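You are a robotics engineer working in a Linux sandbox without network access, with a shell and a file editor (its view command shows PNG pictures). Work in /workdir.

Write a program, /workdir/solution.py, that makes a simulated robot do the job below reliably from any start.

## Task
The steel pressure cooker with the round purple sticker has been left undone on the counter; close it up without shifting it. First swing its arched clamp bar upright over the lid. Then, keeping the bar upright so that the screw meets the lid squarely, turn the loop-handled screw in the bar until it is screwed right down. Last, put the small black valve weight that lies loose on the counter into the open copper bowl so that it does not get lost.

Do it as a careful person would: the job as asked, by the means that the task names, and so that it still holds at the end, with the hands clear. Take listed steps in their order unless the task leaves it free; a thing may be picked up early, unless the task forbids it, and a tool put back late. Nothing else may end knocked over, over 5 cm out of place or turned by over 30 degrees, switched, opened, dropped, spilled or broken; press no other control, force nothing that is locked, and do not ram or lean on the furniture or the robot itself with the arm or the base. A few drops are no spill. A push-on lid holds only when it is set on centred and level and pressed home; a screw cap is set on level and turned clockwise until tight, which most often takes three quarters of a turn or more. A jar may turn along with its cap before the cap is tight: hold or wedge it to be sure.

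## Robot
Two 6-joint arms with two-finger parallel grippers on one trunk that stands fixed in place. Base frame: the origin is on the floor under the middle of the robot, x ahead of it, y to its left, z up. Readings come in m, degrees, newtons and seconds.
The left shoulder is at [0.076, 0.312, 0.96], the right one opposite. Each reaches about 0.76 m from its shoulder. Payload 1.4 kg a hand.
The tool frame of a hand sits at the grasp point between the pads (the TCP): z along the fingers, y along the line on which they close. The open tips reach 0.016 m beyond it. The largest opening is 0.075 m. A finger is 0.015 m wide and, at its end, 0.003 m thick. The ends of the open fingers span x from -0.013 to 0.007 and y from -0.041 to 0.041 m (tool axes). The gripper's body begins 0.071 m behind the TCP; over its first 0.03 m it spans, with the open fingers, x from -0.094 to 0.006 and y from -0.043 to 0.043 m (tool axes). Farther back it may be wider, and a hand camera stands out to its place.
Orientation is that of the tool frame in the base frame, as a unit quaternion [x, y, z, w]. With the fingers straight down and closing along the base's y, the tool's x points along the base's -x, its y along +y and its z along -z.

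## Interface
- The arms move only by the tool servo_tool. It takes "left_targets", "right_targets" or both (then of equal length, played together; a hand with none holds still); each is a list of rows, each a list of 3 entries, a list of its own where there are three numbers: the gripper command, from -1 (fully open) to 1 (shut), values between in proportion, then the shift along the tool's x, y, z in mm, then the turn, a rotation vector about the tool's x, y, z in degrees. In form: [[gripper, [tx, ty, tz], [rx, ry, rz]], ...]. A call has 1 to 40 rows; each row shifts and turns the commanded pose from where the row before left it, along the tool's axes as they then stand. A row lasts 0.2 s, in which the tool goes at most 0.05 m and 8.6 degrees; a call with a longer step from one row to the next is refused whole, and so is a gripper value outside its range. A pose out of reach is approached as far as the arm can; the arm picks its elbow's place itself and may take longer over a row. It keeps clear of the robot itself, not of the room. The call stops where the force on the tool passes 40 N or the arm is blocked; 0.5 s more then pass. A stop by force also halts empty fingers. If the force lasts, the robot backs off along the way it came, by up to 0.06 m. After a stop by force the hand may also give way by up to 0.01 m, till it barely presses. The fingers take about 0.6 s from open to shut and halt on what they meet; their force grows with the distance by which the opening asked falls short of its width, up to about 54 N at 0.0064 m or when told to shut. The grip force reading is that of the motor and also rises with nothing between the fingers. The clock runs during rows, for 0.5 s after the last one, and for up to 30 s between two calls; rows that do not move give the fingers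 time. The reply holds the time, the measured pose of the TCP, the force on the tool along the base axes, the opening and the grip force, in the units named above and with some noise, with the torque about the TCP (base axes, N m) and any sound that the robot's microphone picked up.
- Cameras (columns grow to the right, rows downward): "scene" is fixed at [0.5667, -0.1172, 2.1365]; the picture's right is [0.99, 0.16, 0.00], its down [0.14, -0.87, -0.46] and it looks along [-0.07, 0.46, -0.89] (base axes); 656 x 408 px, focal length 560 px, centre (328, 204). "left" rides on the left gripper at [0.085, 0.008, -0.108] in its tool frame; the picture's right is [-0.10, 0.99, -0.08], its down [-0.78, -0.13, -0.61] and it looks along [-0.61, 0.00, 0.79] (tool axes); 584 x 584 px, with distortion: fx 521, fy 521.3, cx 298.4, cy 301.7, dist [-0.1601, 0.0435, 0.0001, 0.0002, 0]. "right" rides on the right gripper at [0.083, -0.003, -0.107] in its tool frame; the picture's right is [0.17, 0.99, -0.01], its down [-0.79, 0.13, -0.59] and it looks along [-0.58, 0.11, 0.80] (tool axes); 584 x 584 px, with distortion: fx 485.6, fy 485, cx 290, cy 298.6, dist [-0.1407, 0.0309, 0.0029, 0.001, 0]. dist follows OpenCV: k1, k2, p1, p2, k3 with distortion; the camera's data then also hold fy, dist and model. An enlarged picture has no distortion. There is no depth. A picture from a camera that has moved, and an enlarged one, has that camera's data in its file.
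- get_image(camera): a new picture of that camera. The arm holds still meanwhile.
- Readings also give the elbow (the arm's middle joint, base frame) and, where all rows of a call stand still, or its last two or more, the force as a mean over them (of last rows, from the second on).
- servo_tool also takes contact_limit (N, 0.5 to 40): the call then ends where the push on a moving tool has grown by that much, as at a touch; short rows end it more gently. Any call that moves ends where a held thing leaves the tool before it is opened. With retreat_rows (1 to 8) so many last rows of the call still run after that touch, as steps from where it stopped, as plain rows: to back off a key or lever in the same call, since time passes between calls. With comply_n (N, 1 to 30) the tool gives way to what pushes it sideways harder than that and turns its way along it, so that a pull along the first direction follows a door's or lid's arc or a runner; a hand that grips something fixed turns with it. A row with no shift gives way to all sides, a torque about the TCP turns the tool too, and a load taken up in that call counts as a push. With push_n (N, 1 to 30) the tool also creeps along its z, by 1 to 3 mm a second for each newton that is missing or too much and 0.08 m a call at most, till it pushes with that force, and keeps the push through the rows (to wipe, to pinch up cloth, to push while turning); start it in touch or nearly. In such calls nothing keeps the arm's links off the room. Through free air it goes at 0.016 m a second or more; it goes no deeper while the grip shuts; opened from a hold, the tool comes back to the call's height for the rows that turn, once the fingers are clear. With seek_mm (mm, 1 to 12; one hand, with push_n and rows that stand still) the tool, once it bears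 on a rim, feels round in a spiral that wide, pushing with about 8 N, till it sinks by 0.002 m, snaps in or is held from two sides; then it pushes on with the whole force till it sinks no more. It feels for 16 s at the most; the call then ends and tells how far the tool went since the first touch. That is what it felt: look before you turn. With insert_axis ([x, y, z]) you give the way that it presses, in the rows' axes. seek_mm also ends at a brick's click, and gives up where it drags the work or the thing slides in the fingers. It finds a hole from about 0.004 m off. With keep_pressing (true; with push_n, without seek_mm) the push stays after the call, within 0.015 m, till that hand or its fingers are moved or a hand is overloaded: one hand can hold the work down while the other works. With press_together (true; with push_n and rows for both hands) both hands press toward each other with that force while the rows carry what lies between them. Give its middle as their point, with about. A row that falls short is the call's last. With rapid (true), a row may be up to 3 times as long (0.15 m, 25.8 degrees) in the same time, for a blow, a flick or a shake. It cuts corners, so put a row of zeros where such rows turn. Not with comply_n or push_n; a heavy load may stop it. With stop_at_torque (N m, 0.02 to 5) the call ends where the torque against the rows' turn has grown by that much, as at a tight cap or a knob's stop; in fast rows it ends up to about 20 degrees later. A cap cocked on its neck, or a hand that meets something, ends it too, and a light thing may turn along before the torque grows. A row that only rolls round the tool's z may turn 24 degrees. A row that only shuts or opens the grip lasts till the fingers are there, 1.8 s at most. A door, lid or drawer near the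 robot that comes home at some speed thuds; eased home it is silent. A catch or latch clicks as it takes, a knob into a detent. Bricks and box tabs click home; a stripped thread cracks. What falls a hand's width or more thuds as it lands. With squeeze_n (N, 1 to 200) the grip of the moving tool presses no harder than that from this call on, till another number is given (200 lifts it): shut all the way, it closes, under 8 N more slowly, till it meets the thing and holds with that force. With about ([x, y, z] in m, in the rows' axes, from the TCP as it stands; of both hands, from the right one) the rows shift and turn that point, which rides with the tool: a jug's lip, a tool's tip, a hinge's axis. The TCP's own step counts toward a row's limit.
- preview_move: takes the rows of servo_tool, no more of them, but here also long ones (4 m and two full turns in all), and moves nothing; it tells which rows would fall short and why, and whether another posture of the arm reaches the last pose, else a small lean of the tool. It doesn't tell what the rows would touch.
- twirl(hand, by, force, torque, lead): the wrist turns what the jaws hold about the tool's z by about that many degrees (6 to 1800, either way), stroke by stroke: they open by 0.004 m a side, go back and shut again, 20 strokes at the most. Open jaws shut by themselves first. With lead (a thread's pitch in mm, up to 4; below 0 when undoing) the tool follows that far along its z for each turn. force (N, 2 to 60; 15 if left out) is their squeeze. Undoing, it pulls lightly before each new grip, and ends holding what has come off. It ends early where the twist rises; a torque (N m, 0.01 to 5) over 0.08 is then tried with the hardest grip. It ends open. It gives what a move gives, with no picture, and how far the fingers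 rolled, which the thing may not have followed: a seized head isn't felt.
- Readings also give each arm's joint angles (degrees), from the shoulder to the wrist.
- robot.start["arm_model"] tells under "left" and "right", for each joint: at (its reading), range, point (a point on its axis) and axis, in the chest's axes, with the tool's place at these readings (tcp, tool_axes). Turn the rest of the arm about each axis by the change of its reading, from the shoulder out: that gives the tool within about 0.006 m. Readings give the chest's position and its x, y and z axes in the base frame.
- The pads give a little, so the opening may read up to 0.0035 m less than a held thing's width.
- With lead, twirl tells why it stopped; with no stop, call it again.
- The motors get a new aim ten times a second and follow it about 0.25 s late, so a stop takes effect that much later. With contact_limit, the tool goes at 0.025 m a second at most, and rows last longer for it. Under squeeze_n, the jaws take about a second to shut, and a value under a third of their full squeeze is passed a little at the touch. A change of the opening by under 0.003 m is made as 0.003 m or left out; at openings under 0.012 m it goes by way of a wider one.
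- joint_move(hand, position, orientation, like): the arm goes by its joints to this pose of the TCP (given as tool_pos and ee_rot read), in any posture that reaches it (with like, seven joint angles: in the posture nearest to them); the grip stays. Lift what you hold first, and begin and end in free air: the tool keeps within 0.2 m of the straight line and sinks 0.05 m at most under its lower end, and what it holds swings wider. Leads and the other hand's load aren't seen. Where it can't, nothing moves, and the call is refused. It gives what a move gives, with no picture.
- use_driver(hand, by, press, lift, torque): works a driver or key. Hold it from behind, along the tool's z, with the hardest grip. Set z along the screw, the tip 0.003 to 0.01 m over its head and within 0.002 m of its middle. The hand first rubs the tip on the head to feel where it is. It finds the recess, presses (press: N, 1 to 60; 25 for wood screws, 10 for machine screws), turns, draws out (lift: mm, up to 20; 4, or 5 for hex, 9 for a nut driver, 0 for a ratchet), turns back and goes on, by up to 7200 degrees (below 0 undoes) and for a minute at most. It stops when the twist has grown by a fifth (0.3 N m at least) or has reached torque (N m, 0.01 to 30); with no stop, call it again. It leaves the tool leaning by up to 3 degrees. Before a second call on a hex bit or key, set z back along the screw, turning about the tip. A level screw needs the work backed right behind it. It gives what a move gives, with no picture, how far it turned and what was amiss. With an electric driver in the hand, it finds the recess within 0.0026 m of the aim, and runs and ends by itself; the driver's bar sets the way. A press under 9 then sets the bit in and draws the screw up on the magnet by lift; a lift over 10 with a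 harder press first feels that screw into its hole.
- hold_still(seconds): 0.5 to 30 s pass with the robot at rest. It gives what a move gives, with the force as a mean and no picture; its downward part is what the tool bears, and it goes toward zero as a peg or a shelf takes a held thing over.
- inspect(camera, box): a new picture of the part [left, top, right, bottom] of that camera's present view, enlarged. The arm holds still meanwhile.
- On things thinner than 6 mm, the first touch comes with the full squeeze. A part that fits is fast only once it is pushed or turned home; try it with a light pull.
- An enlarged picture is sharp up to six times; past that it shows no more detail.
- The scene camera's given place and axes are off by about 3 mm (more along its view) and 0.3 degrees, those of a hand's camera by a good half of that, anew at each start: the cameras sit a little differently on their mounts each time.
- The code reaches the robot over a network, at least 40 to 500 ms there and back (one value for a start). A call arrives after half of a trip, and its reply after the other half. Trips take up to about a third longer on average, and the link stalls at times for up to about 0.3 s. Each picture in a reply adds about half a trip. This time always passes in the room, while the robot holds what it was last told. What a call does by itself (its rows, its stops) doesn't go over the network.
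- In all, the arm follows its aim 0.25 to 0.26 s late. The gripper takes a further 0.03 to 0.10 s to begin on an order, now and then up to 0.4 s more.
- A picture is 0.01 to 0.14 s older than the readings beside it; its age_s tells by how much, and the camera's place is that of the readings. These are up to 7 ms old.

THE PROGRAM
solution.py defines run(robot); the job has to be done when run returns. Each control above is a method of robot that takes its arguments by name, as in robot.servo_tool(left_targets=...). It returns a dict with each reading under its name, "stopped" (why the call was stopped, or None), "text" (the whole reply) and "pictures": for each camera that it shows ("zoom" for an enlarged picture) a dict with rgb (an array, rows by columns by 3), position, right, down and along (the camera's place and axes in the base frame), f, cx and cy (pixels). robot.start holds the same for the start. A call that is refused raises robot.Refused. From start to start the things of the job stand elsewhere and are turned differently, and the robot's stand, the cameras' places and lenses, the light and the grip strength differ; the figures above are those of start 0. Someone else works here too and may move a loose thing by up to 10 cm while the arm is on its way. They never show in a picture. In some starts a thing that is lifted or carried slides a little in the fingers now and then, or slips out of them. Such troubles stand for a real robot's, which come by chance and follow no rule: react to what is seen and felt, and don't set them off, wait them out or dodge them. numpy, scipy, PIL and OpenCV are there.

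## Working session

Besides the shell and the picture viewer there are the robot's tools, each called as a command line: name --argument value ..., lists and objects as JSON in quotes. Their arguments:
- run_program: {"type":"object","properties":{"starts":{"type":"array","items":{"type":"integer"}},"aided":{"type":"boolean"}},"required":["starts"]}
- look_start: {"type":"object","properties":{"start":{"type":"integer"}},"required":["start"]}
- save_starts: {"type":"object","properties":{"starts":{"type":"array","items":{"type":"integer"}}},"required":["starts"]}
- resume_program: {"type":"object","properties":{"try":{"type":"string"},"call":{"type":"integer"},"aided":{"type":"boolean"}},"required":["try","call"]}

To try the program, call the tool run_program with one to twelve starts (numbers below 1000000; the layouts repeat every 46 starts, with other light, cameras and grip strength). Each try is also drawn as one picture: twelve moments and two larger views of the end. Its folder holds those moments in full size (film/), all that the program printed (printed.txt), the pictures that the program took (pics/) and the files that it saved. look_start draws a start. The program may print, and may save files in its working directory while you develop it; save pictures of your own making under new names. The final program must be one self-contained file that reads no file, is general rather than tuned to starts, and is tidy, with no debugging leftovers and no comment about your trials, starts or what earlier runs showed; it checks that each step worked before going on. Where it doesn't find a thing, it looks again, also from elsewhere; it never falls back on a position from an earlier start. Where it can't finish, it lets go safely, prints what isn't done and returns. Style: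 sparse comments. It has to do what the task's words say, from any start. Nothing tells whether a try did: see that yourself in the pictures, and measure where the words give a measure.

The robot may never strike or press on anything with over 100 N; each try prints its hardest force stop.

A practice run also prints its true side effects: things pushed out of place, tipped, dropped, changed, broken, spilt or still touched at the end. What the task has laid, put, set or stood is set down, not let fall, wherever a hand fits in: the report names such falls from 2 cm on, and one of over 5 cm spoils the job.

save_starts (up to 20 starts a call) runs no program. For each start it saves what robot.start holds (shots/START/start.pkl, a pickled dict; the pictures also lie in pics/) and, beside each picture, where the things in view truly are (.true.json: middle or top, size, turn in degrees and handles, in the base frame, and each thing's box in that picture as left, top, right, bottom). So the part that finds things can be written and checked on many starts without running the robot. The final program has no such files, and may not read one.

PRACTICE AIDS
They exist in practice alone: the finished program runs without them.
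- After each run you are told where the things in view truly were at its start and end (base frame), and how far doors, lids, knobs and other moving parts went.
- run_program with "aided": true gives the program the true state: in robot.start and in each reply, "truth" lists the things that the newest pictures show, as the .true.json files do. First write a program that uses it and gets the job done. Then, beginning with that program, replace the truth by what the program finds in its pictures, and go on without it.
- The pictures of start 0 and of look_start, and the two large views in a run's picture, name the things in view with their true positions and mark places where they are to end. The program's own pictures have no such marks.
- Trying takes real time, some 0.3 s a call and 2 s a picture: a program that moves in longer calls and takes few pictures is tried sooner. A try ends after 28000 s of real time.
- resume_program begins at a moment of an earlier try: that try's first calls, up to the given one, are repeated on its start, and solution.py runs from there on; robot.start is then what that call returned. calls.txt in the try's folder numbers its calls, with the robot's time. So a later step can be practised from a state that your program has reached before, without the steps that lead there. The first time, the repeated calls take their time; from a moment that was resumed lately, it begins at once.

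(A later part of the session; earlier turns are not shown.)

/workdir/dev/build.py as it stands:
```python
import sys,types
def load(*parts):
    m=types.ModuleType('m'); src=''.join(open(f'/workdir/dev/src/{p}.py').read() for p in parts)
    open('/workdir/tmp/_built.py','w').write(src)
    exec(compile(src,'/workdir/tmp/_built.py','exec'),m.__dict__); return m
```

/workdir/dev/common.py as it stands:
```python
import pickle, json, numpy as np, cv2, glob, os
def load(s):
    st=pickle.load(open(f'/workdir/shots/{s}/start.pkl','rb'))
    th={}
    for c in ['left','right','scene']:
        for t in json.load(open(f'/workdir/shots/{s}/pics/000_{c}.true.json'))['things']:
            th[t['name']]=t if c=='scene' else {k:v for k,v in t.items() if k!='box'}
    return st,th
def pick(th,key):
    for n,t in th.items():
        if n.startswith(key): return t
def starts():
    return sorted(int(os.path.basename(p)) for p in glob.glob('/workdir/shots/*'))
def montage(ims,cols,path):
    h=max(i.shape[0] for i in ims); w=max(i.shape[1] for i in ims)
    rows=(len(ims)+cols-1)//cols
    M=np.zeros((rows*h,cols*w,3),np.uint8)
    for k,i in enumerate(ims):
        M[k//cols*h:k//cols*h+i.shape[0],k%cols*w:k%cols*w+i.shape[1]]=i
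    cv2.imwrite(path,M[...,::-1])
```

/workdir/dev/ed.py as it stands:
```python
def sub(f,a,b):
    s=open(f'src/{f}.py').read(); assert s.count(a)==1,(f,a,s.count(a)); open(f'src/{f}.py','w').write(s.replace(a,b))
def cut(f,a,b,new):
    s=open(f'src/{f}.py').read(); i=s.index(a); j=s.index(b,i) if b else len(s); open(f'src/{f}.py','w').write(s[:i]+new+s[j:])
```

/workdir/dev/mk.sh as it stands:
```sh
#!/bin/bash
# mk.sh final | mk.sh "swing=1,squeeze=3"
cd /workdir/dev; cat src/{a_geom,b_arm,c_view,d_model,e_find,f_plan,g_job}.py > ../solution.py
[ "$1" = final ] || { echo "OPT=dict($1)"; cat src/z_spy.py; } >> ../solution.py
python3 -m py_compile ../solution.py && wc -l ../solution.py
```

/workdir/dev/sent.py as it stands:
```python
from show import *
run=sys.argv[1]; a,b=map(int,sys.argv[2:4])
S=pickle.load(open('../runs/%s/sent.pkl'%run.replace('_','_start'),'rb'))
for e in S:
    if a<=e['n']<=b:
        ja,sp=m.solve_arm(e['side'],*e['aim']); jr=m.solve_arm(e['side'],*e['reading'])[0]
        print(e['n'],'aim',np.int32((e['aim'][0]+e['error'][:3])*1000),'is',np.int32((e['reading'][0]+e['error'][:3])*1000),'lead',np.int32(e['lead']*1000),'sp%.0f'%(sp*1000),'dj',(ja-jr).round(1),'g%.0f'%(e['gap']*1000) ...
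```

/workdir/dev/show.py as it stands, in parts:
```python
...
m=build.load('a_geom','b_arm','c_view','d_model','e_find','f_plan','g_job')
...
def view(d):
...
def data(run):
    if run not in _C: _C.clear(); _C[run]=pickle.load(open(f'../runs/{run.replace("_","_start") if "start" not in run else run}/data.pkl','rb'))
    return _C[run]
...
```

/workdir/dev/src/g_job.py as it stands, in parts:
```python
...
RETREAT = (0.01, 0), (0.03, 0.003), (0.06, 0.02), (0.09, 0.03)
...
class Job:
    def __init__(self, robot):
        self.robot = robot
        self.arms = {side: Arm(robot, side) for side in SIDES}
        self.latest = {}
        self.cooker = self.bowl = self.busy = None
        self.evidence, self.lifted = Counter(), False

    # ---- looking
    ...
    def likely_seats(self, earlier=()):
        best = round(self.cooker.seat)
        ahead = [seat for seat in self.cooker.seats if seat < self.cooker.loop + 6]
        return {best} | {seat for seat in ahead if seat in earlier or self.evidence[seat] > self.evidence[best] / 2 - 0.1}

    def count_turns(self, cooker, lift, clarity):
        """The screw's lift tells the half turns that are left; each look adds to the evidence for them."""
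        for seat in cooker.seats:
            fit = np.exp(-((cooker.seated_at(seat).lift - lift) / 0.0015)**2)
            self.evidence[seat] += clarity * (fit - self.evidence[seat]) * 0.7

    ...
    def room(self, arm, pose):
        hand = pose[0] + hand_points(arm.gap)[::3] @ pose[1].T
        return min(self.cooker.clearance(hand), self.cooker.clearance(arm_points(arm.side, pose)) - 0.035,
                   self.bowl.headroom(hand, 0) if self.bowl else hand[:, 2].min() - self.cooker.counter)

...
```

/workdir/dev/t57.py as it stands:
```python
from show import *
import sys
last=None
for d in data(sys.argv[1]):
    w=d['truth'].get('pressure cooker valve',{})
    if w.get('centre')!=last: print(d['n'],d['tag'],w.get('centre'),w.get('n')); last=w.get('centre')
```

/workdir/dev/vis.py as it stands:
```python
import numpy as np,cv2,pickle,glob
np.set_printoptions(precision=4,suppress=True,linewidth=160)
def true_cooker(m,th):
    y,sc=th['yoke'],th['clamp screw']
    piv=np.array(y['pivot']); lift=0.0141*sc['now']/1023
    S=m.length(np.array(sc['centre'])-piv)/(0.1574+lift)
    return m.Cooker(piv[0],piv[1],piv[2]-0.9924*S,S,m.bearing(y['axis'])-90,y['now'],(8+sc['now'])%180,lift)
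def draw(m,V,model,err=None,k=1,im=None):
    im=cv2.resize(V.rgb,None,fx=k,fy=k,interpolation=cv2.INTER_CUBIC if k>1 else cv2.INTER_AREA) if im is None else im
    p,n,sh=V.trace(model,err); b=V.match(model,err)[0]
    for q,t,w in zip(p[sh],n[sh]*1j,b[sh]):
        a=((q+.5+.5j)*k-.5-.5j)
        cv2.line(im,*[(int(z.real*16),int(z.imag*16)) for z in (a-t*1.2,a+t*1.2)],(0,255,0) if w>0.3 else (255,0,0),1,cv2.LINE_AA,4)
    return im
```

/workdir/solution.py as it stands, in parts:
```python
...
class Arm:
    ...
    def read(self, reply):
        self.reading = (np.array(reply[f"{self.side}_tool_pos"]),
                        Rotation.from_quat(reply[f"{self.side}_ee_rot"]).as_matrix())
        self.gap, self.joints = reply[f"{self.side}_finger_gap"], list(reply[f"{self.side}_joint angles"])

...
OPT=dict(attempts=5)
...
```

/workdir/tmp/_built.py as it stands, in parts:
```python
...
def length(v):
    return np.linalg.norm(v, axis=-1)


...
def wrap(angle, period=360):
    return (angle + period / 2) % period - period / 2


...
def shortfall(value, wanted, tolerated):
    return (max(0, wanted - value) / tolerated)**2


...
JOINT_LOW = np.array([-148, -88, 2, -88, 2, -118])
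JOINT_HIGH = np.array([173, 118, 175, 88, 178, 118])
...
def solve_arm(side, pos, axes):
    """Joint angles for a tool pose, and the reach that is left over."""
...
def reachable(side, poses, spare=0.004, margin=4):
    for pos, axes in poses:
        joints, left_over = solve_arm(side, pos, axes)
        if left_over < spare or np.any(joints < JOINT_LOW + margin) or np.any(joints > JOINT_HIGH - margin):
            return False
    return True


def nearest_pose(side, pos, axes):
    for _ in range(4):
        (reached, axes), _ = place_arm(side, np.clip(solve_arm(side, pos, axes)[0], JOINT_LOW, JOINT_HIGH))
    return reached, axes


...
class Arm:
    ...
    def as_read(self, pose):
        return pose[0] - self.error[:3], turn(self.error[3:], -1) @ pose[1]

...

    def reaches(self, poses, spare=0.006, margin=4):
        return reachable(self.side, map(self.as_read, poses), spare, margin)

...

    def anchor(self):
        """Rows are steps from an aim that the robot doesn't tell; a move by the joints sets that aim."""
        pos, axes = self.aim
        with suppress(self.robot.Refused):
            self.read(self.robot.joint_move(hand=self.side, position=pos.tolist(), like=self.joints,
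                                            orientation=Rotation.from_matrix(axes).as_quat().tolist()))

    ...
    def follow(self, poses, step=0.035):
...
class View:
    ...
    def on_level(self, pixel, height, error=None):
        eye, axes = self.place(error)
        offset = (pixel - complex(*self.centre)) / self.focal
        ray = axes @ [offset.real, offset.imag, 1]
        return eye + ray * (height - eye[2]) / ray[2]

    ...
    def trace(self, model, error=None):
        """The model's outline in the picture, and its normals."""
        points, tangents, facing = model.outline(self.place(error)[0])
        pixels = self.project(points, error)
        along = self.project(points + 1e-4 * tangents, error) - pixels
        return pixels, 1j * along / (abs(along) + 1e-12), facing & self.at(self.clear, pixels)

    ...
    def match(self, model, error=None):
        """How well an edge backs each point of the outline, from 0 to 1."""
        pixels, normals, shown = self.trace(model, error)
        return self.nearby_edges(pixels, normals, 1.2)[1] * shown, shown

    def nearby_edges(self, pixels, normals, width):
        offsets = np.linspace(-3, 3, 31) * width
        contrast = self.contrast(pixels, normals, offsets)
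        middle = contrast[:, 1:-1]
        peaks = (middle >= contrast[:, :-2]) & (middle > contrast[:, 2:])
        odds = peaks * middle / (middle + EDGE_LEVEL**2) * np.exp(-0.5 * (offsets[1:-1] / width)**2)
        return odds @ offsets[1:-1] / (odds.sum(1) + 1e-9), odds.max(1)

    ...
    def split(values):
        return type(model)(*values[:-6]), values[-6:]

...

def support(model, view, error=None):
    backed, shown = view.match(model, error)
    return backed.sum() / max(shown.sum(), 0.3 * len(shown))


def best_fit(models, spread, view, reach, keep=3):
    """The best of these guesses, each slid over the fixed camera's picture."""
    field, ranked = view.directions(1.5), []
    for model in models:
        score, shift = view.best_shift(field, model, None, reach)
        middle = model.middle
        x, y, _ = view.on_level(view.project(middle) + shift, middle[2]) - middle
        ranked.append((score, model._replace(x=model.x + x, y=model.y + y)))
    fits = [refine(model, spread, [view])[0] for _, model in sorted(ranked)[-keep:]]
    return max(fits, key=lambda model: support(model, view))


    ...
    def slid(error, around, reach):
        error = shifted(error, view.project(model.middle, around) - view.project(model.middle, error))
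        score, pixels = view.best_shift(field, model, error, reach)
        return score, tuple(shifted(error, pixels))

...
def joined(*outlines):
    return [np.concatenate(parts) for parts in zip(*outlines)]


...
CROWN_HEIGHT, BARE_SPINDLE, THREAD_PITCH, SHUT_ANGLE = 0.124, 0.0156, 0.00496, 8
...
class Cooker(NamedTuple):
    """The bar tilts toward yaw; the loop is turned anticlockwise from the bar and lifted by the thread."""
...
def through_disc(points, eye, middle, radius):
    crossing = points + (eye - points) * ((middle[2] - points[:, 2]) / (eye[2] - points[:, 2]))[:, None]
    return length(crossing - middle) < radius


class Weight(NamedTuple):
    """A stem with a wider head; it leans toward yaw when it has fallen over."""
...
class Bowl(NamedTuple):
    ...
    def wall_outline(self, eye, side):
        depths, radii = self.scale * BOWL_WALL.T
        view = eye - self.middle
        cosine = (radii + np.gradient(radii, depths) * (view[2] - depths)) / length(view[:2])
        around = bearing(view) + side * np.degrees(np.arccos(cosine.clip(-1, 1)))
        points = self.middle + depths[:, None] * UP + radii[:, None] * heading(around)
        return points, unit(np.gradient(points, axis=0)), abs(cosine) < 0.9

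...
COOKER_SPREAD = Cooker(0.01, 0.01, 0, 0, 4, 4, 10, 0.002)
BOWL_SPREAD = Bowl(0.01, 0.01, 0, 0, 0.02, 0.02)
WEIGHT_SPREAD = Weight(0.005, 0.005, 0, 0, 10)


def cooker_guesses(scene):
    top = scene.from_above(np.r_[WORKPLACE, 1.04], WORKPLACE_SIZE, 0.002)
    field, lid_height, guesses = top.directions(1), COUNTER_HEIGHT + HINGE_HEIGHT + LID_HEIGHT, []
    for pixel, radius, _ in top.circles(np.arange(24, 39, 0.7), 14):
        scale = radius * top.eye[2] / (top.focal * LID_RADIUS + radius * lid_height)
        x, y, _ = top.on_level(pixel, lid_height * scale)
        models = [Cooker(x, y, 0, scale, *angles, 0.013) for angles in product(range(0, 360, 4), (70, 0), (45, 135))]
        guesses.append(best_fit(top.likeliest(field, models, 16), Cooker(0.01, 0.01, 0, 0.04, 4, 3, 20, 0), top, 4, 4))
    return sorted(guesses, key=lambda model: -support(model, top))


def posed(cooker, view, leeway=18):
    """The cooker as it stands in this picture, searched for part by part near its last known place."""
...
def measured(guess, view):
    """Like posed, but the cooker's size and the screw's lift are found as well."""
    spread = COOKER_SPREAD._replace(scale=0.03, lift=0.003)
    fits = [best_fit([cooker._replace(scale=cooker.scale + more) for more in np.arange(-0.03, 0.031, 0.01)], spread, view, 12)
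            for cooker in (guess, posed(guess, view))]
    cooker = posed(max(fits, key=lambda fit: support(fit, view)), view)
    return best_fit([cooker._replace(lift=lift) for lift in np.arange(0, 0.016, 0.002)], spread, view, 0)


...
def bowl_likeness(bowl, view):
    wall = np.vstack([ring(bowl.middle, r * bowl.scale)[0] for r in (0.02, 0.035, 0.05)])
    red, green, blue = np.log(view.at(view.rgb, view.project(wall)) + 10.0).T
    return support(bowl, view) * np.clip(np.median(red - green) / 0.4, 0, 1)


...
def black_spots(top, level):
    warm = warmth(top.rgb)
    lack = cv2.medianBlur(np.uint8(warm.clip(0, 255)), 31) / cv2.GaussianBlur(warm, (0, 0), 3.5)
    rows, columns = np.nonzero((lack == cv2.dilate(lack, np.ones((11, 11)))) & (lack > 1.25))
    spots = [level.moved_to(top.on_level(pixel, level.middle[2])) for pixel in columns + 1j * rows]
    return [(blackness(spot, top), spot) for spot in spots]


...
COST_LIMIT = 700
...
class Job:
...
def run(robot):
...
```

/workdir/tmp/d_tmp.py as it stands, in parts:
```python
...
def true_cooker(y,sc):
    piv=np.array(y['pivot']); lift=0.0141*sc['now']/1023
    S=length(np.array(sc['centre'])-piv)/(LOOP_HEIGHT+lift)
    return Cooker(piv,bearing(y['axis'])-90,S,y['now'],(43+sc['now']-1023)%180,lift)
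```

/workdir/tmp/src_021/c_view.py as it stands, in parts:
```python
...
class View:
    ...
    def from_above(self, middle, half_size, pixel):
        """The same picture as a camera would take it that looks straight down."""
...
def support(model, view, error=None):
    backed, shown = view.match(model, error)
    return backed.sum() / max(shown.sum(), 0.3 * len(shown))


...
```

```bash
cd /workdir/dev; export OMP_NUM_THREADS=1 OPENBLAS_NUM_THREADS=1; cp -r src ../tmp/src_022; cat >> src/z_spy.py <<'E'
if OPT.get('limit'): COST_LIMIT=OPT['limit']
if OPT.get('closed'): Job.turn_screw=lambda self:None; Job.recheck_cooker=lambda self:None
E
./mk.sh "attempts=3,limit=3000,closed=1"; sed -n '/spot_weight/,$p' ../runs/022_start97/log.txt | head -30 | cut -c1-140; python3 t57.py 022_97; python3 sent.py 022_97 222 240
```

```text
1563 ../solution.py
 spot_weight 210  sup 0.82 [0.668, -0.048, 0.827, 0.919, -0.058, 0.0] true [0.675, -0.04, 0.831] 0 
 plan_fetch 210  left 246 
 plan_fetch 210  right 991 
   travel 212  left [20, 59, 52, 19, 67, 15] gap 44.4 
   align 213  err [-12, -11, 13] [-1, -25, 15] sup 0.82 Weight 
   align 216  err [-9, -8, 13] [0, -26, 17] sup 0.77 Weight 
   align 221  err [-5, -2, 7] [1, -28, 19] sup 0.79 Weight 
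  pick 227  left [23, 78, 23, 29, 69, 18] gap 16.1 
   travel 228  left [19, 50, 42, 58, 87, -2] gap 16.1 
   align 229  err [-5, -14, 11] [-5, -18, 14] sup 0.62 Bowl 
   align 231  err [-6, -13, 11] [-4, -20, 14] sup 0.57 Bowl 
   align 233  err [-7, -13, 10] [-7, -21, 14] sup 0.55 Bowl 
STOP 237 stopped in row 1 (left hand): the held thing left the tool; the commanded pose is now the measured o
  place 237  left [18, 56, 59, 32, 88, -3] gap 0.0 FAILED stopped in row 1 (left hand): the held thing left the tool; the commanded pose is 
 carry 237  FAILED stopped in row 1 (left hand): the held thing left the tool; the commanded pose is now the measured one
stow_weight 237  FAILED stopped in row 1 (left hand): the held thing left the tool; the commanded pose is now the measured one
 travel 238  left [18, -44, 108, 52, 90, 0] gap 0.0 
 spot_bowl 241  sup 0.65 [0.613, 0.102, 0.827, 0.919, -0.005, -0.005] 
 weight_in_bowl 242  True
stow_weight 242  
 watch 243 seen 0.3/-1(lift+97) true 0/0/3mm/-2 sup 0.62 
recheck_cooker 243  
0  [0.675, -0.04, 0.831] 0
229 stow_weight/carry/place/align [0.589, 0.109, 0.942] 229
231 stow_weight/carry/place/align [0.614, 0.112, 0.884] 231
233 stow_weight/carry/place/align [0.62, 0.113, 0.859] 233
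240 stow_weight/spot_bowl [0.636, 0.105, 0.832] 240
222 aim [650 -38 849] is [652 -36 856] lead [-3  0  1] sp1 dj [ 0.2  1.8 -2.5  1.2 -0.   0.4] g44
223 aim [651 -39 843] is [653 -36 853] lead [-1 -1 -5] sp1 dj [ 0.3  2.2 -2.7  1.2  0.1  0.3] g44
224 aim [650 -41 839] is [653 -37 852] lead [-1 -2 -9] sp1 dj [ 0.3  2.3 -2.1  0.6 -0.   0.4] g44
225 aim [650 -41 835] is [654 -38 852] lead [ -2  -3 -12] sp1 dj [ 0.4  3.1 -3.1  1.2  0.1  0.5] g44
226 aim [650 -41 835] is [657 -41 847] lead [ -2  -3 -14] sp1 dj [ 0.2  1.6 -2.   2.5  0.   0.1] g16
227 aim [648 -34 873] is [646 -34 858] lead [ -2  -3 -14] sp1 dj [-0.1 -0.8 -1.   0.6 -0.2  0. ] g16
228 aim [574 115 967] is [575 112 960] lead [0 0 0] sp15 dj [-0.2 -0.5 -0.4  0.8  0.3 -0.1] g16
230 aim [604 104 901] is [600 103 906] lead [0 0 0] sp10 dj [-0.2  1.9 -2.5  0.9  0.1 -0.3] g16
232 aim [607 106 876] is [604 104 881] lead [ 3  1 -3] sp13 dj [-0.2  0.9 -0.7 -0.3  0.  -0.3] g16
234 aim [607 106 838] is [609 103 855] lead [ 2  1 -4] sp21 dj [-0.1  1.7 -0.1  0.1  0.2 -0.3] g16
235 aim [602 107 829] is [616 101 853] lead [ -1   2 -14] sp27 dj [-0.1  1.4  1.4  1.3  0.1 -0.3] g16
236 aim [593 110 829] is [614 101 853] lead [-11   5 -14] sp37 dj [-0.1  0.8  1.8  3.3  0.1 -0.3] g16
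237 aim [590 112 829] is [605 103 846] lead [0 0 0] sp40 dj [-0.3  1.   0.6  3.1  0.4 -0.4] g0
238 aim [ 271  216 1173] is [ 271  217 1175] lead [0 0 0] sp171 dj [-0.1 -1.2  1.8 -1.7 -0.4  0.1] g0
```

resume_program --try "022_start48" --call 202 --aided true

```text
start 48: the program ran to its end; ended at 1167 s after 188 calls; force stops 0; side effects: none; picture: runs/023_start48/film.png
truly, at the start (base frame, m): yoke of the sixth steel pressure cooker from the l middle [0.618, -0.019, 0.979], turned to 70.0 degrees (shut 0.0, open 70.0); clamp screw of the sixth steel pressure cooker fro middle [0.556, -0.058, 1.006], turned to 1023.1 degrees (shut 0.0, open 1080.0); pressure cooker valve weight middle [0.741, 0.152, 0.87], turned -169.0 degrees; copper weighing bowl middle [0.802, 0.301, 0.885], turned 130.0 degrees; clamp spindle of the sixth steel pressure cooker f middle [0.596, -0.033, 0.989], slid to 0.0137 (shut 0.0, open 0.016); steel pressure cooker middle [0.688, 0.024, 0.928], turned -58.0 degrees; pressure cooker lid middle [0.688, 0.024, 1.014], turned -58.0 degrees; left stock cupboard door middle [0.533, 0.212, 0.486], turned to 0.0 degrees (shut 0.0, open 108.0); right stock cupboard door middle [0.576, -0.217, 0.486], turned to 0.0 degrees (shut 0.0, open 108.0)
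truly, at the end (base frame, m): yoke of the sixth steel pressure cooker from the l middle [0.686, 0.023, 1.036], turned to 0.0 degrees (shut 0.0, open 70.0); clamp screw of the sixth steel pressure cooker fro middle [0.686, 0.023, 1.101], turned to 0.0 degrees (shut 0.0, open 1080.0); pressure cooker valve weight middle [0.823, 0.096, 0.87], turned -165.0 degrees; copper weighing bowl middle [0.802, 0.301, 0.885], turned 130.0 degrees
truly, parts that move: yoke of the sixth steel pressure cooker from the l turns from 0 (shut) to 70 (open) degrees: 70 at the start, -0 to 70 on the way, 0 at the end; clamp screw of the sixth steel pressure cooker fro turns from 0 (shut) to 1080 (open) degrees: 1023.1 at the start, -0 to 1023.1 on the way, 0 at the end; clamp spindle of the sixth steel pressure cooker f slides from 0 (shut) to 16 (open) mm: 13.7 at the start, -0 to 13.7 on the way, -0 at the end; left stock cupboard door turns from 0 (shut) to 108 (open) degrees: 0 at the start, 0 to 0 on the way, 0 at the end; right stock cupboard door turns from 0 (shut) to 108 (open) degrees: 0 at the start, 0 to 0 on the way, 0 at the end; counter kettle bail turns from 0 (shut) to 70 (open) degrees: 0 at the start, 0 to 0 on the way, 0 at the end; shop scale tare button slides from 0 (shut) to 2 (open) mm: -0 at the start, -0 to -0 on the way, -0 at the end
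Trouble: the cooker is not in sight
Trouble: the cooker is not in sight
Trouble: the cooker is not in sight
Not done: the cooker is not closed, and the valve weight is not in the bowl.
END 0/0/0mm/0 cpu 527
```

```bash
cd /workdir/dev; export OMP_NUM_THREADS=1 OPENBLAS_NUM_THREADS=1; head -5 ../runs/023_start48/log.txt; cat t45.py; sed -n 1,148p src/c_view.py; cat > t59.py <<'E'
from show import *
D=data('023_48'); d=D[1] if D[1]['name']=='scene' else [x for x in D if x['name']=='scene'][-1]
d=[x for x in D if x['name']=='scene'][2]
tc=true_cooker(m,d['truth']); print(np.round(tc,3)); V=view(d)
top=V.from_above(np.r_[m.WORKPLACE,1.04],m.WORKPLACE_SIZE,.002)
for g in m.cooker_guesses(V)[:8]: print(np.round(g,3),round(m.support(g,top),2))
print(m.support(tc,top))
E
python3 t59.py
```

```text
 spot_cooker 4  sup 0.24 
raise_arms 8  
 spot_cooker 12  sup 0.23 
 spot_cooker 18  sup 0.21 
 spot_cooker 25  sup 0.23 
import build,time,sys
from vis import *
from common import *
from multiprocessing import Pool
m=build.load('a_geom','b_arm','c_view','d_model','e_find')
def one(s):
    st,th=load(s); T={k:pick(th,k) for k in ('yoke','clamp screw','pressure cooker valve','copper')}; c0=true_cooker(m,T)
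    V=m.View.of(st['pictures']['scene']); t=time.time()
    G=m.cooker_guesses(V); rank=[i for i,g in enumerate(G) if m.length(g.middle-c0.middle)<0.03]
    c=G[rank[0]] if rank else c0; other=[m.support(g,V) for i,g in enumerate(G) if i not in rank][0]
    return [s,(rank+[-1])[0],m.support(c,V),other,c.scale-c0.scale,m.wrap(c.yaw-c0.yaw),c.tilt-c0.tilt,m.wrap(c.loop-c0.loop,180),time.time()-t]
with Pool(2) as p: R=np.array(p.map(one,starts()))
np.set_printoptions(precision=2)
print(R.min(0),R.mean(0),R.max(0),sep='\n'); print(R[(R[:,1]!=0)|(abs(R[:,5:8]).max(1)>10)])
# ---------------------------------------------------------------- pictures

EDGE_LEVEL = 0.035


class View:
    """A pinhole picture with its edges."""

    def __init__(self, rgb, eye, axes, focal, centre):
        self.rgb, self.eye, self.axes, self.focal, self.centre, self.mount = rgb, eye, axes, focal, centre, None
        tones = cv2.GaussianBlur(np.log(rgb.astype(np.float32) + 25), (0, 0), 0.9)
        tones = tones @ np.float32([[0.33, 1, 0.5], [0.33, 0, -1], [0.33, -1, 0.5]])
        slope = (cv2.Sobel(tones, -1, 1, 0) + 1j * cv2.Sobel(tones, -1, 0, 1)) / 8
        self.edges = (slope**2).sum(-1).astype(np.complex64)
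        self.clear = np.pad(np.ones(np.subtract(self.edges.shape, 6), bool), 3)

    @classmethod
    def of(cls, picture):
        rgb, focal, centre = np.asarray(picture["rgb"], np.uint8), picture["f"], (picture["cx"], picture["cy"])
        if "dist" in picture:
            lens = lens_matrix(focal, centre)
            lens[1, 1], focal, centre = picture["fy"], 0.65 * focal, 0.7 * np.array(centre)
            maps = cv2.initUndistortRectifyMap(lens, np.array(picture["dist"], float), None, lens_matrix(focal, centre),
                                               [int(0.7 * n) for n in rgb.shape[1::-1]], cv2.CV_32FC1)
            rgb = cv2.remap(cv2.GaussianBlur(rgb, (0, 0), 0.6), *maps, cv2.INTER_LINEAR, borderMode=cv2.BORDER_REPLICATE)
        axes = np.column_stack([picture[key] for key in ("right", "down", "along")])
        return cls(rgb, np.array(picture["position"], float), axes, focal, centre)

    def from_above(self, middle, half_size, pixel):
        """The same picture as a camera would take it that looks straight down."""
        axes, focal = np.diag([1.0, -1, -1]), (self.eye[2] - middle[2]) / pixel
        centre = (np.array(half_size) - ((middle - self.eye) @ axes)[:2]) / pixel
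        warp = lens_matrix(focal, centre) @ axes @ self.axes @ np.linalg.inv(lens_matrix(self.focal, self.centre))
        rgb = cv2.warpPerspective(self.rgb, warp, [int(2 * h / pixel) for h in half_size],
                                  flags=cv2.INTER_CUBIC, borderMode=cv2.BORDER_REPLICATE)
        return View(rgb, self.eye, axes, focal, centre)

    def ride_on(self, tcp, error):
        self.mount = tcp, self.eye - tcp, self.axes
        self.eye, self.axes = self.place(error)

    def place(self, error):
        """The camera's true place, given the shift and turn by which the hand's readings are off."""
        if self.mount is None or error is None:
            return self.eye, self.axes
        (tcp, offset, axes), spin = self.mount, turn(error[3:], 1)
        return tcp + error[:3] + spin @ offset, spin @ axes

    def project(self, points, error=None):
        """Pixels, as column + 1j * row."""
        eye, axes = self.place(error)
        x, y, z = ((points - eye) @ axes).T
        return complex(*self.centre) + self.focal * (x + 1j * y) / np.maximum(z, 1e-3)

    def on_level(self, pixel, height, error=None):
        eye, axes = self.place(error)
        offset = (pixel - complex(*self.centre)) / self.focal
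        ray = axes @ [offset.real, offset.imag, 1]
        return eye + ray * (height - eye[2]) / ray[2]

    def at(self, image, pixels):
        rows, columns = self.clear.shape
        return image[np.int32(np.clip(pixels.imag + 0.5, 0, rows - 1)), np.int32(np.clip(pixels.real + 0.5, 0, columns - 1))]

    def hide(self, points):
        pixels, mask = self.project(points), np.zeros(self.clear.shape, np.uint8)
        cv2.fillConvexPoly(mask, cv2.convexHull(np.int32(np.clip(np.c_[pixels.real, pixels.imag], -9e3, 9e3))), 1)
        self.clear &= cv2.dilate(mask, np.ones((11, 11))) == 0
        self.edges *= self.clear

    def trace(self, model, error=None):
        """The model's outline in the picture, and its normals."""
        points, tangents, facing = model.outline(self.place(error)[0])
        pixels = self.project(points, error)
        along = self.project(points + 1e-4 * tangents, error) - pixels
        return pixels, 1j * along / (abs(along) + 1e-12), facing & self.at(self.clear, pixels)

    def contrast(self, pixels, normals, offsets):
        at = pixels[:, None] + normals[:, None] * offsets
        edges = cv2.remap(self.edges[..., None].view(np.float32), np.float32(at.real), np.float32(at.imag),
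                          cv2.INTER_LINEAR).view(np.complex64)[..., 0]
        return np.maximum((edges * normals[:, None].conj()**2).real - 0.6 * abs(edges), 0) * 2.5

    def match(self, model, error=None):
        """How well an edge backs each point of the outline, from 0 to 1."""
        pixels, normals, shown = self.trace(model, error)
        return self.nearby_edges(pixels, normals, 1.2)[1] * shown, shown

    def nearby_edges(self, pixels, normals, width):
        offsets = np.linspace(-3, 3, 31) * width
        contrast = self.contrast(pixels, normals, offsets)
        middle = contrast[:, 1:-1]
        peaks = (middle >= contrast[:, :-2]) & (middle > contrast[:, 2:])
        odds = peaks * middle / (middle + EDGE_LEVEL**2) * np.exp(-0.5 * (offsets[1:-1] / width)**2)
        return odds @ offsets[1:-1] / (odds.sum(1) + 1e-9), odds.max(1)

    def directions(self, blur):
        field = self.edges / (abs(self.edges) + EDGE_LEVEL**2)
        return cv2.GaussianBlur(field[..., None].view(np.float32), (0, 0), blur).view(np.complex64)[..., 0]

    def agreement(self, field, model, error=None):
        pixels, normals, shown = self.trace(model, error)
        return (self.at(field, pixels) / normals**2).real @ shown / np.sqrt(shown.sum() + 10)

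    def likeliest(self, field, models, count, differ=tuple.__ne__):
        ranked, kept = sorted(models, key=lambda model: -self.agreement(field, model)), []
        while ranked and len(kept) < count:
            kept.append(ranked[0])
            ranked = [model for model in ranked if differ(model, kept[-1])]
        return kept

    def best_shift(self, field, model, error, reach):
        """The shift in the picture, within reach pixels, that lays the outline along the most edges."""
        pixels, normals, shown = self.trace(model, error)
        padded, size = np.pad(field, reach), 2 * reach + 1
        score = np.zeros((reach + 1, reach + 1))
        for pixel, normal in zip(np.round(pixels[shown]), normals[shown].astype(np.complex64)):
            row, column = int(pixel.imag), int(pixel.real)
            score += (padded[row:row + size:2, column:column + size:2] / normal**2).real
        row, column = np.unravel_index(score.argmax(), score.shape)
        return score.max(), complex(2 * column - reach, 2 * row - reach)

    def circles(self, radii, count):
        """The best round outlines, as (pixel, radius, roundness)."""
        field, scores = self.directions(0.5), []
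        for radius in radii:
            span = np.arange(-int(radius) - 3, int(radius) + 4)
            grid = span + 1j * span[:, None]
            ring = np.exp(-(abs(grid) - radius)**2)
            ring = ring / ring.sum() * np.exp(2j * np.angle(grid))
            scores.append(cv2.filter2D(field.real, -1, ring.real) + cv2.filter2D(field.imag, -1, ring.imag))
        best, which = np.max(scores, 0), np.argmax(scores, 0)
        rows, columns = np.nonzero(best == cv2.dilate(best, np.ones((7, 7))))
        return [(columns[i] + 1j * rows[i], radii[which[rows[i], columns[i]]], best[rows[i], columns[i]])
                for i in np.argsort(-best[rows, columns])[:count]]


def lens_matrix(focal, centre):
    return np.array([[focal, 0, centre[0]], [0, focal, centre[1]], [0, 0, 1]], float)


def box_around(picture, view, middle, radius):
    x, y, depth = (middle - view.eye) @ view.axes
    size, scale = np.shape(picture["rgb"])[1::-1], picture["f"] / max(depth, 0.05)
    half = min(radius * scale, min(size) / 2)
    centre = np.clip([picture["cx"] + x * scale, picture["cy"] + y * scale], half, np.subtract(size, half))
    return [int(edge) for edge in np.r_[centre - half, centre + half]]

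[   0.686    0.023   -0.009    0.966 -148.055    0.       8.       0.   ]
[  0.657   0.069   0.      1.068 171.493   0.358  41.736   0.013] 0.43
[  0.668   0.045   0.      1.015 171.981  -1.128  41.622   0.013] 0.42
[  0.277   0.155   0.      0.973  79.632  69.622 119.357   0.013] 0.31
[  1.011   0.352   0.      0.979 122.576  69.199  52.228   0.013] 0.3
[ 0.8    0.297  0.     0.884 11.471 70.146 28.502  0.013] 0.25
[  0.945  -0.241   0.      0.879 322.838   0.404  51.427   0.013] 0.25
[  0.947   0.345   0.      0.884 217.884  -0.086 143.625   0.013] 0.24
[  0.865  -0.255   0.      0.876   2.455  70.713 139.163   0.013] 0.24
0.5916458231940251
```

```bash
cd /workdir/dev; export OMP_NUM_THREADS=1 OPENBLAS_NUM_THREADS=1; python3 - <<'E'
from ed import *
sub('e_find','''        models = [Cooker(x, y, 0, scale, *angles, 0.013) for angles in product(range(0, 360, 4), (70, 0), (45, 135))]
''','''        models = [Cooker(x, y, 0, scale, yaw, *state) for yaw, state in product(range(0, 360, 4), CLAMP_STATES)]
''')
sub('e_find','''WEIGHT_SPREAD = Weight(0.005, 0.005, 0, 0, 10)
''','''WEIGHT_SPREAD = Weight(0.005, 0.005, 0, 0, 10)
CLAMP_STATES = (70, 45, 0.013), (70, 135, 0.013), (0, SHUT_ANGLE, 0), (0, 70, 0.007), (0, 130, 0.013)
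''')
E
cat > t60.py <<'E'
from show import *
from multiprocessing import Pool
def work(run):
    L=[x for x in data(run) if x['name']=='scene' and x['tag']=='stow_weight/spot_bowl']
    if not L: return None
    d=L[0]; tc=true_cooker(m,d['truth']); V=view(d); G=m.cooker_guesses(V)
    i=int(np.argmin([m.length(g.middle-tc.middle)+abs(m.wrap(g.yaw-tc.yaw,180))*.002 for g in G[:3]])); g=G[i]
    return '%s:%d/%.3f/%.0f/%.0f'%(run[9:],i,g.scale-tc.scale,m.wrap(g.yaw-tc.yaw,180),m.wrap(g.loop-tc.loop,180))
if __name__=='__main__':
    runs=[p.split('/')[2] for p in sorted(glob.glob('../runs/02[012]*/data.pkl'))]
    print(*Pool(2).map(work,runs,1))
E
time python3 t60.py
```

```text
12:0/0.038/1/-5 24:0/-0.011/0/-1 26:0/0.005/-3/4 27:0/-0.006/-0/1 46:0/0.000/-0/1 47:0/0.002/0/-2 50:0/0.003/-0/4 51:0/-0.005/0/-0 53:0/0.069/-6/-2 55:0/-0.006/-0/0 60:0/-0.001/-3/-1 61:0/0.009/-0/2 29:0/-0.000/1/2 30:0/0.005/1/-5 31:0/0.016/-1/-7 33:0/0.041/1/-9 38:0/0.004/-0/3 40:0/0.003/-0/1 41:0/0.015/1/-5 43:0/-0.005/-0/1 51:2/-0.000/4/-6 80:0/0.003/1/1 83:0/-0.005/0/-0 97:0/-0.000/-0/-4 29:0/-0.001/1/2 30:0/0.000/-1/-4 31:0/0.016/-0/-8 48:0/0.038/1/-8 65:0/0.002/-0/1 66:0/0.027/-1/-4 68:0/-0.007/-0/1 77:0/0.005/0/-2 83:0/-0.005/-0/-0 97:0/0.001/-0/-5
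real	2m48.530s
user	5m20.821s
sys	0m4.472s
```

```bash
cd /workdir/dev; export OMP_NUM_THREADS=1 OPENBLAS_NUM_THREADS=1; python3 t45.py; ./mk.sh "attempts=3,limit=3000,closed=1"
```

```text
[ 0.    0.    0.54  0.13 -0.01 -0.76 -1.13 -1.79  6.43]
[29.5   0.    0.65  0.37  0.   -0.11  0.29  0.07 10.28]
[59.    0.    0.75  0.5   0.03  1.4   1.68  1.75 14.22]
[]
1564 ../solution.py
```

resume_program --try "022_start48" --call 202 --aided true

```text
start 48: the program ran to its end; ended at 528 s after 73 calls; force stops 0; side effects: none; picture: runs/024_start48/film.png
truly, at the start (base frame, m): yoke of the sixth steel pressure cooker from the l middle [0.618, -0.019, 0.979], turned to 70.0 degrees (shut 0.0, open 70.0); clamp screw of the sixth steel pressure cooker fro middle [0.556, -0.058, 1.006], turned to 1023.1 degrees (shut 0.0, open 1080.0); pressure cooker valve weight middle [0.741, 0.152, 0.87], turned -169.0 degrees; copper weighing bowl middle [0.802, 0.301, 0.885], turned 130.0 degrees; clamp spindle of the sixth steel pressure cooker f middle [0.596, -0.033, 0.989], slid to 0.0137 (shut 0.0, open 0.016); steel pressure cooker middle [0.688, 0.024, 0.928], turned -58.0 degrees; pressure cooker lid middle [0.688, 0.024, 1.014], turned -58.0 degrees; left stock cupboard door middle [0.533, 0.212, 0.486], turned to 0.0 degrees (shut 0.0, open 108.0); right stock cupboard door middle [0.576, -0.217, 0.486], turned to 0.0 degrees (shut 0.0, open 108.0)
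truly, at the end (base frame, m): yoke of the sixth steel pressure cooker from the l middle [0.686, 0.023, 1.036], turned to 0.0 degrees (shut 0.0, open 70.0); clamp screw of the sixth steel pressure cooker fro middle [0.686, 0.023, 1.101], turned to -0.0 degrees (shut 0.0, open 1080.0); pressure cooker valve weight middle [0.823, 0.096, 0.87], turned -165.0 degrees; copper weighing bowl middle [0.802, 0.302, 0.885], turned 130.0 degrees
truly, parts that move: yoke of the sixth steel pressure cooker from the l turns from 0 (shut) to 70 (open) degrees: 70 at the start, 0 to 70 on the way, 0 at the end; clamp screw of the sixth steel pressure cooker fro turns from 0 (shut) to 1080 (open) degrees: 1023.1 at the start, 0 to 1023.1 on the way, -0 at the end; clamp spindle of the sixth steel pressure cooker f slides from 0 (shut) to 16 (open) mm: 13.7 at the start, -0 to 13.7 on the way, -0 at the end; left stock cupboard door turns from 0 (shut) to 108 (open) degrees: 0 at the start, 0 to 0 on the way, 0 at the end; right stock cupboard door turns from 0 (shut) to 108 (open) degrees: 0 at the start, 0 to 0 on the way, 0 at the end; shop scale tare button slides from 0 (shut) to 2 (open) mm: -0 at the start, -0 to -0 on the way, -0 at the end; counter kettle bail turns from 0 (shut) to 70 (open) degrees: 0 at the start, 0 to 0 on the way, 0 at the end
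Trouble: the weight is not between the fingers
Trouble: neither arm can safely get at the work
Trouble: neither arm can safely get at the work
Not done: the cooker is closed, but the valve weight is not in the bowl.
END 0/0/0mm/0 cpu 70
```

```bash
cd /workdir/dev; export OMP_NUM_THREADS=1 OPENBLAS_NUM_THREADS=1; cut -c1-130 ../runs/024_start48/log.txt | head -28; python3 sent.py 024_48 16 38
```

```text
 spot_cooker 2  sup 0.56 [0.681, 0.031, 0.0, 0.98, 212.984, -0.133, 4.558, 0.002] 
raise_arms 6  
 spot_cooker 8  sup 0.56 [0.681, 0.031, 0.0, 0.98, 213.007, -0.146, 4.515, 0.002] 
 spot_bowl 10  sup 0.69 [0.797, 0.298, 0.882, 0.98, 0.002, -0.003] 
close_cooker 10  
 spot_bowl 12  sup 0.68 [0.797, 0.298, 0.882, 0.98, 0.002, -0.003] 
 spot_weight 14  sup 0.78 [0.818, 0.097, 0.882, 0.98, 0.066, 0.0] true [0.823, 0.096, 0.87] 0 
 plan_fetch 14  left 1604 
 plan_fetch 14  right 12241 
  travel 16  left [3, 74, 25, 25, 37, -116] gap 0.0 
  align 17  err [-7, 10, 27] [-3, -15, -1] sup 0.77 Weight 
  align 22  err [-5, 13, 25] [-1, -15, 2] sup 0.82 Weight 
  align 27  err [-4, 14, 24] [-1, -15, 2] sup 0.69 Weight 
 pull 39  left [2, 80, 22, 25, 35, -118] gap 0.0 
 travel 40  left [1, -45, 110, 49, 90, 0] gap 0.0 
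 spot_bowl 43  sup 0.68 [0.797, 0.298, 0.882, 0.98, 0.002, -0.003] 
 spot_weight 45  sup 0.78 [0.818, 0.097, 0.882, 0.98, 0.065, 0.0] true [0.823, 0.096, 0.87] 0 
 plan_fetch 45  left 2639 
 plan_fetch 45  right 12244 
   travel 47  left [6, 73, 22, 28, 62, 29] gap 44.1 
   align 48  err [-15, 14, 24] [1, -14, -2] sup 0.76 Weight 
   align 53  err [-15, 14, 22] [1, -14, -2] sup 0.77 Weight 
   align 58  err [-15, 13, 22] [0, -14, -3] sup 0.79 Weight 
  pick 63  left [9, 79, 22, 19, 65, 33] gap 0.0 FAILED the weight is not between the fingers
 carry 63  FAILED the weight is not between the fingers
stow_weight 63  FAILED the weight is not between the fingers
 travel 64  left [10, -45, 109, 51, 90, 0] gap 0.0 
 spot_bowl 67  sup 0.69 [0.797, 0.298, 0.882, 0.98, 0.002, -0.003] 
16 aim [759 149 955] is [758 150 961] lead [0 0 0] sp1 dj [-0.   2.1 -2.9  0.9 -0.3  0. ] g0
18 aim [754 127 942] is [754 129 942] lead [0 0 0] sp1 dj [ 0.2  0.5 -1.   0.4  0.3  0.2] g0
19 aim [754 125 941] is [754 126 944] lead [ 0 -1  0] sp1 dj [ 0.1  1.1 -1.5  0.7  0.1  0.1] g0
20 aim [754 126 939] is [755 126 945] lead [ 0 -1 -2] sp1 dj [ 0.   0.5  0.  -0.   0.   0.1] g0
21 aim [755 126 936] is [755 126 941] lead [ 0  0 -5] sp1 dj [ 0.   0.4  0.  -0.  -0.1  0.1] g0
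23 aim [755 104 927] is [756 105 936] lead [ 0  0 -5] sp1 dj [ 0.2  0.7  0.  -0.2  0.3  0.4] g0
24 aim [755 103 925] is [756 104 933] lead [-1 -1 -7] sp1 dj [ 0.2  0.8  0.  -0.4  0.4  0.3] g0
25 aim [755 103 924] is [756 104 933] lead [ 0 -1 -8] sp1 dj [ 0.2  0.8  0.  -0.4  0.2  0.2] g0
26 aim [755 103 924] is [756 104 933] lead [-1 -1 -8] sp1 dj [ 0.2  0.8  0.  -0.4  0.2  0.2] g0
28 aim [757 102 897] is [758 105 904] lead [-1 -1 -9] sp1 dj [ 0.3  0.6  0.  -0.3  0.5  0. ] g0
29 aim [757 102 899] is [757 104 905] lead [ 0 -2 -7] sp1 dj [ 0.3  0.5  0.  -0.2  0.5  0. ] g0
30 aim [757 101 900] is [757 104 905] lead [ 0 -2 -5] sp1 dj [ 0.3  0.3  0.  -0.   0.5  0. ] g0
31 aim [756 102 901] is [757 104 905] lead [ 0 -2 -4] sp1 dj [0.3 0.2 0.  0.1 0.5 0. ] g0
32 aim [758 112 902] is [758 109 904] lead [ 0 -2 -3] sp1 dj [-0.3  0.2  0.  -0.  -0.2 -0.2] g0
33 aim [759 126 904] is [759 124 903] lead [ 0  1 -2] sp1 dj [-0.3 -0.1  0.  -0.  -0.4  0.4] g0
34 aim [759 138 907] is [761 137 906] lead [0 2 0] sp1 dj [-0.2 -0.1  0.   0.2 -0.4 -0.3] g0
35 aim [760 148 907] is [760 147 902] lead [-1  1  0] sp1 dj [-0.2 -0.3  0.  -0.1 -0.5 -0.2] g0
36 aim [760 160 910] is [759 159 900] lead [0 1 3] sp1 dj [-0.1 -0.7  0.  -0.5 -0.3 -0.1] g0
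37 aim [759 170 915] is [761 169 918] lead [0 0 8] sp1 dj [-0.2  0.3  0.  -0.1 -0.4  0.1] g0
38 aim [759 183 906] is [762 183 911] lead [0 1 0] sp1 dj [-0.1  0.4  0.   0.3 -0.6 -0.5] g0
```

```bash
cd /workdir/dev; ./mk.sh final; awk 'length>120{print FILENAME":"FNR": "$0}' src/[a-g]*.py; python3 - <<'E'
import ast,re,collections
s=open('/workdir/solution.py').read(); t=ast.parse(s)
names=collections.Counter(re.findall(r'[A-Za-z_]\w*',s))
for n in ast.walk(t):
    if isinstance(n,(ast.FunctionDef,ast.ClassDef)) and names[n.name]<2: print('unused def',n.name)
    if isinstance(n,ast.Name) and isinstance(n.ctx,ast.Store) and names[n.id]<2: print('unused',n.id)
    if isinstance(n,ast.FunctionDef):
        loads={x.id for x in ast.walk(n) if isinstance(x,ast.Name) and isinstance(x.ctx,ast.Load)}
        st={x.id for x in ast.walk(n) if isinstance(x,ast.Name) and isinstance(x.ctx,ast.Store)}|{a.arg for a in n.args.args}
        if st-loads-{'_','self'}: print(n.name,st-loads)
E
grep -n "\.match(\|reachable(\|on_level(.*error" src/[a-g]*
```

```text
1478 ../solution.py
src/c_view.py:25:             rgb = cv2.remap(cv2.GaussianBlur(rgb, (0, 0), 0.6), *maps, cv2.INTER_LINEAR, borderMode=cv2.BORDER_REPLICATE)
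src/c_view.py:63:         return image[np.int32(np.clip(pixels.imag + 0.5, 0, rows - 1)), np.int32(np.clip(pixels.real + 0.5, 0, columns - 1))]
src/c_view.py:210:     ranked = sorted(slid(likely + draw * spread, likely, reach) for draw in np.random.default_rng(0).normal(size=(60, 6)))
src/d_model.py:196:         points, tangents, facing = joined((rim, tangents, near | above), self.wall_outline(eye, 1), self.wall_outline(eye, -1),
src/d_model.py:197:                                           (base, along, above & through_disc(base, eye, self.middle, 0.054 * self.scale)))
src/e_find.py:42:     fits = [best_fit([cooker._replace(scale=cooker.scale + more) for more in np.arange(-0.03, 0.031, 0.01)], spread, view, 12)
src/g_job.py:111:         return any(black > 0.18 and length(spot.middle - level.middle) < 0.045 for black, spot in black_spots(top, level))
src/g_job.py:138:         return {best} | {seat for seat in ahead if seat in earlier or self.evidence[seat] > self.evidence[best] / 2 - 0.1}
src/g_job.py:164:         arm.follow(min(routes, key=lambda route: sum(1 + shortfall(self.room(arm, p), room, room / 5)**2 for p in route)))
bowl_likeness {'blue'}
unused blue
src/b_arm.py:49:def reachable(side, poses, spare=0.004, margin=4):
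src/b_arm.py:131:        return reachable(self.side, map(self.as_read, poses), spare, margin)
src/c_view.py:55:    def on_level(self, pixel, height, error=None):
src/c_view.py:174:    backed, shown = view.match(model, error)
```

```bash
cd /workdir/dev; cat > e2.py <<'E'
from ed import *
sub('c_view','''            rgb = cv2.remap(cv2.GaussianBlur(rgb, (0, 0), 0.6), *maps, cv2.INTER_LINEAR, borderMode=cv2.BORDER_REPLICATE)
''','''            smooth = cv2.GaussianBlur(rgb, (0, 0), 0.6)
            rgb = cv2.remap(smooth, *maps, cv2.INTER_LINEAR, borderMode=cv2.BORDER_REPLICATE)
''')
cut('c_view','    def on_level','    def hide','''    def on_level(self, pixel, height):
        offset = (pixel - complex(*self.centre)) / self.focal
        ray = self.axes @ [offset.real, offset.imag, 1]
        return self.eye + ray * (height - self.eye[2]) / ray[2]

    def at(self, image, pixels):
        return image[tuple(np.int32(np.clip(part + 0.5, 0, size - 1))
                           for part, size in zip((pixels.imag, pixels.real), self.clear.shape))]

''')
cut('c_view','    def match(','    def nearby_edges','')
cut('c_view','def support(','def best_fit','''def support(model, view, error=None):
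    """How well the picture's edges back the model's outline, from 0 to 1."""
    pixels, normals, shown = view.trace(model, error)
    return view.nearby_edges(pixels, normals, 1.2)[1] @ shown / max(shown.sum(), 0.3 * len(shown))


''')
sub('c_view','''    ranked = sorted(slid(likely + draw * spread, likely, reach) for draw in np.random.default_rng(0).normal(size=(60, 6)))
''','''    draws = np.random.default_rng(0).normal(size=(60, 6))
    ranked = sorted(slid(likely + draw * spread, likely, reach) for draw in draws)
''')
cut('d_model','        points, tangents, facing = joined((rim, tangents, near | above)','        oval =','''        inside = above & through_disc(base, eye, self.middle, 0.054 * self.scale)
        points, tangents, facing = joined((rim, tangents, near | above), self.wall_outline(eye, 1),
                                          self.wall_outline(eye, -1), (base, along, inside))
''')
cut('e_find','    spread = COOKER_SPREAD._replace(scale=0.03','    cooker = posed(max','''    spread, growths = COOKER_SPREAD._replace(scale=0.03, lift=0.003), np.arange(-0.03, 0.031, 0.01)
    fits = [best_fit([cooker._replace(scale=cooker.scale + more) for more in growths], spread, view, 12)
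            for cooker in (guess, posed(guess, view))]
''')
sub('e_find','red, green, blue =','red, green, _ =')
sub('g_job','''        return any(black > 0.18 and length(spot.middle - level.middle) < 0.045 for black, spot in black_spots(top, level))
''','''        return any(black > 0.18 and length(spot.middle - level.middle) < 0.045
                   for black, spot in black_spots(top, level))
''')
cut('g_job','        ahead = [seat for seat in self.cooker.seats','    def count_turns','''        enough = self.evidence[best] / 2 - 0.1
        return {best} | {seat for seat in self.cooker.seats
                         if seat < self.cooker.loop + 6 and (seat in earlier or self.evidence[seat] > enough)}

''')
sub('g_job','''        arm.follow(min(routes, key=lambda route: sum(1 + shortfall(self.room(arm, p), room, room / 5)**2 for p in route)))
''','''        costs = [sum(1 + shortfall(self.room(arm, p), room, room / 5)**2 for p in route) for route in routes]
        arm.follow(routes[np.argmin(costs)])
''')
cut('b_arm','def reachable(','def nearest_pose','')
cut('b_arm','    def reaches(','    def anchor','''    def slack(self, pose):
        """The reach that is left over in this pose, and the least angle that a joint has to the end of its range."""
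        joints, left_over = solve_arm(self.side, *self.as_read(pose))
        return left_over, np.minimum(joints - JOINT_LOW, JOINT_HIGH - joints).min()

    def reaches(self, poses, spare, margin):
        return all(left_over >= spare and angle >= margin for left_over, angle in map(self.slack, poses))

    def strain(self, pose):
        left_over, angle = self.slack(pose)
        return shortfall(left_over, 0.025, 0.012) + shortfall(left_over, 0.005, 0.002) + shortfall(angle, 10, 2)

''')
sub('g_job','''        self.cooker = self.bowl = self.busy = None
        self.evidence, self.lifted = Counter(), False
''','''        self.cooker = self.bowl = self.arm_out = None
        self.evidence, self.lifted = Counter(), False
''')
s=open('src/g_job.py').read().replace('self.busy','self.arm_out'); open('src/g_job.py','w').write(s)
E
python3 e2.py; ./mk.sh "attempts=5"; awk 'length>120{print FILENAME":"FNR": "$0}' src/[a-g]*.py
```

```text
1560 ../solution.py
```

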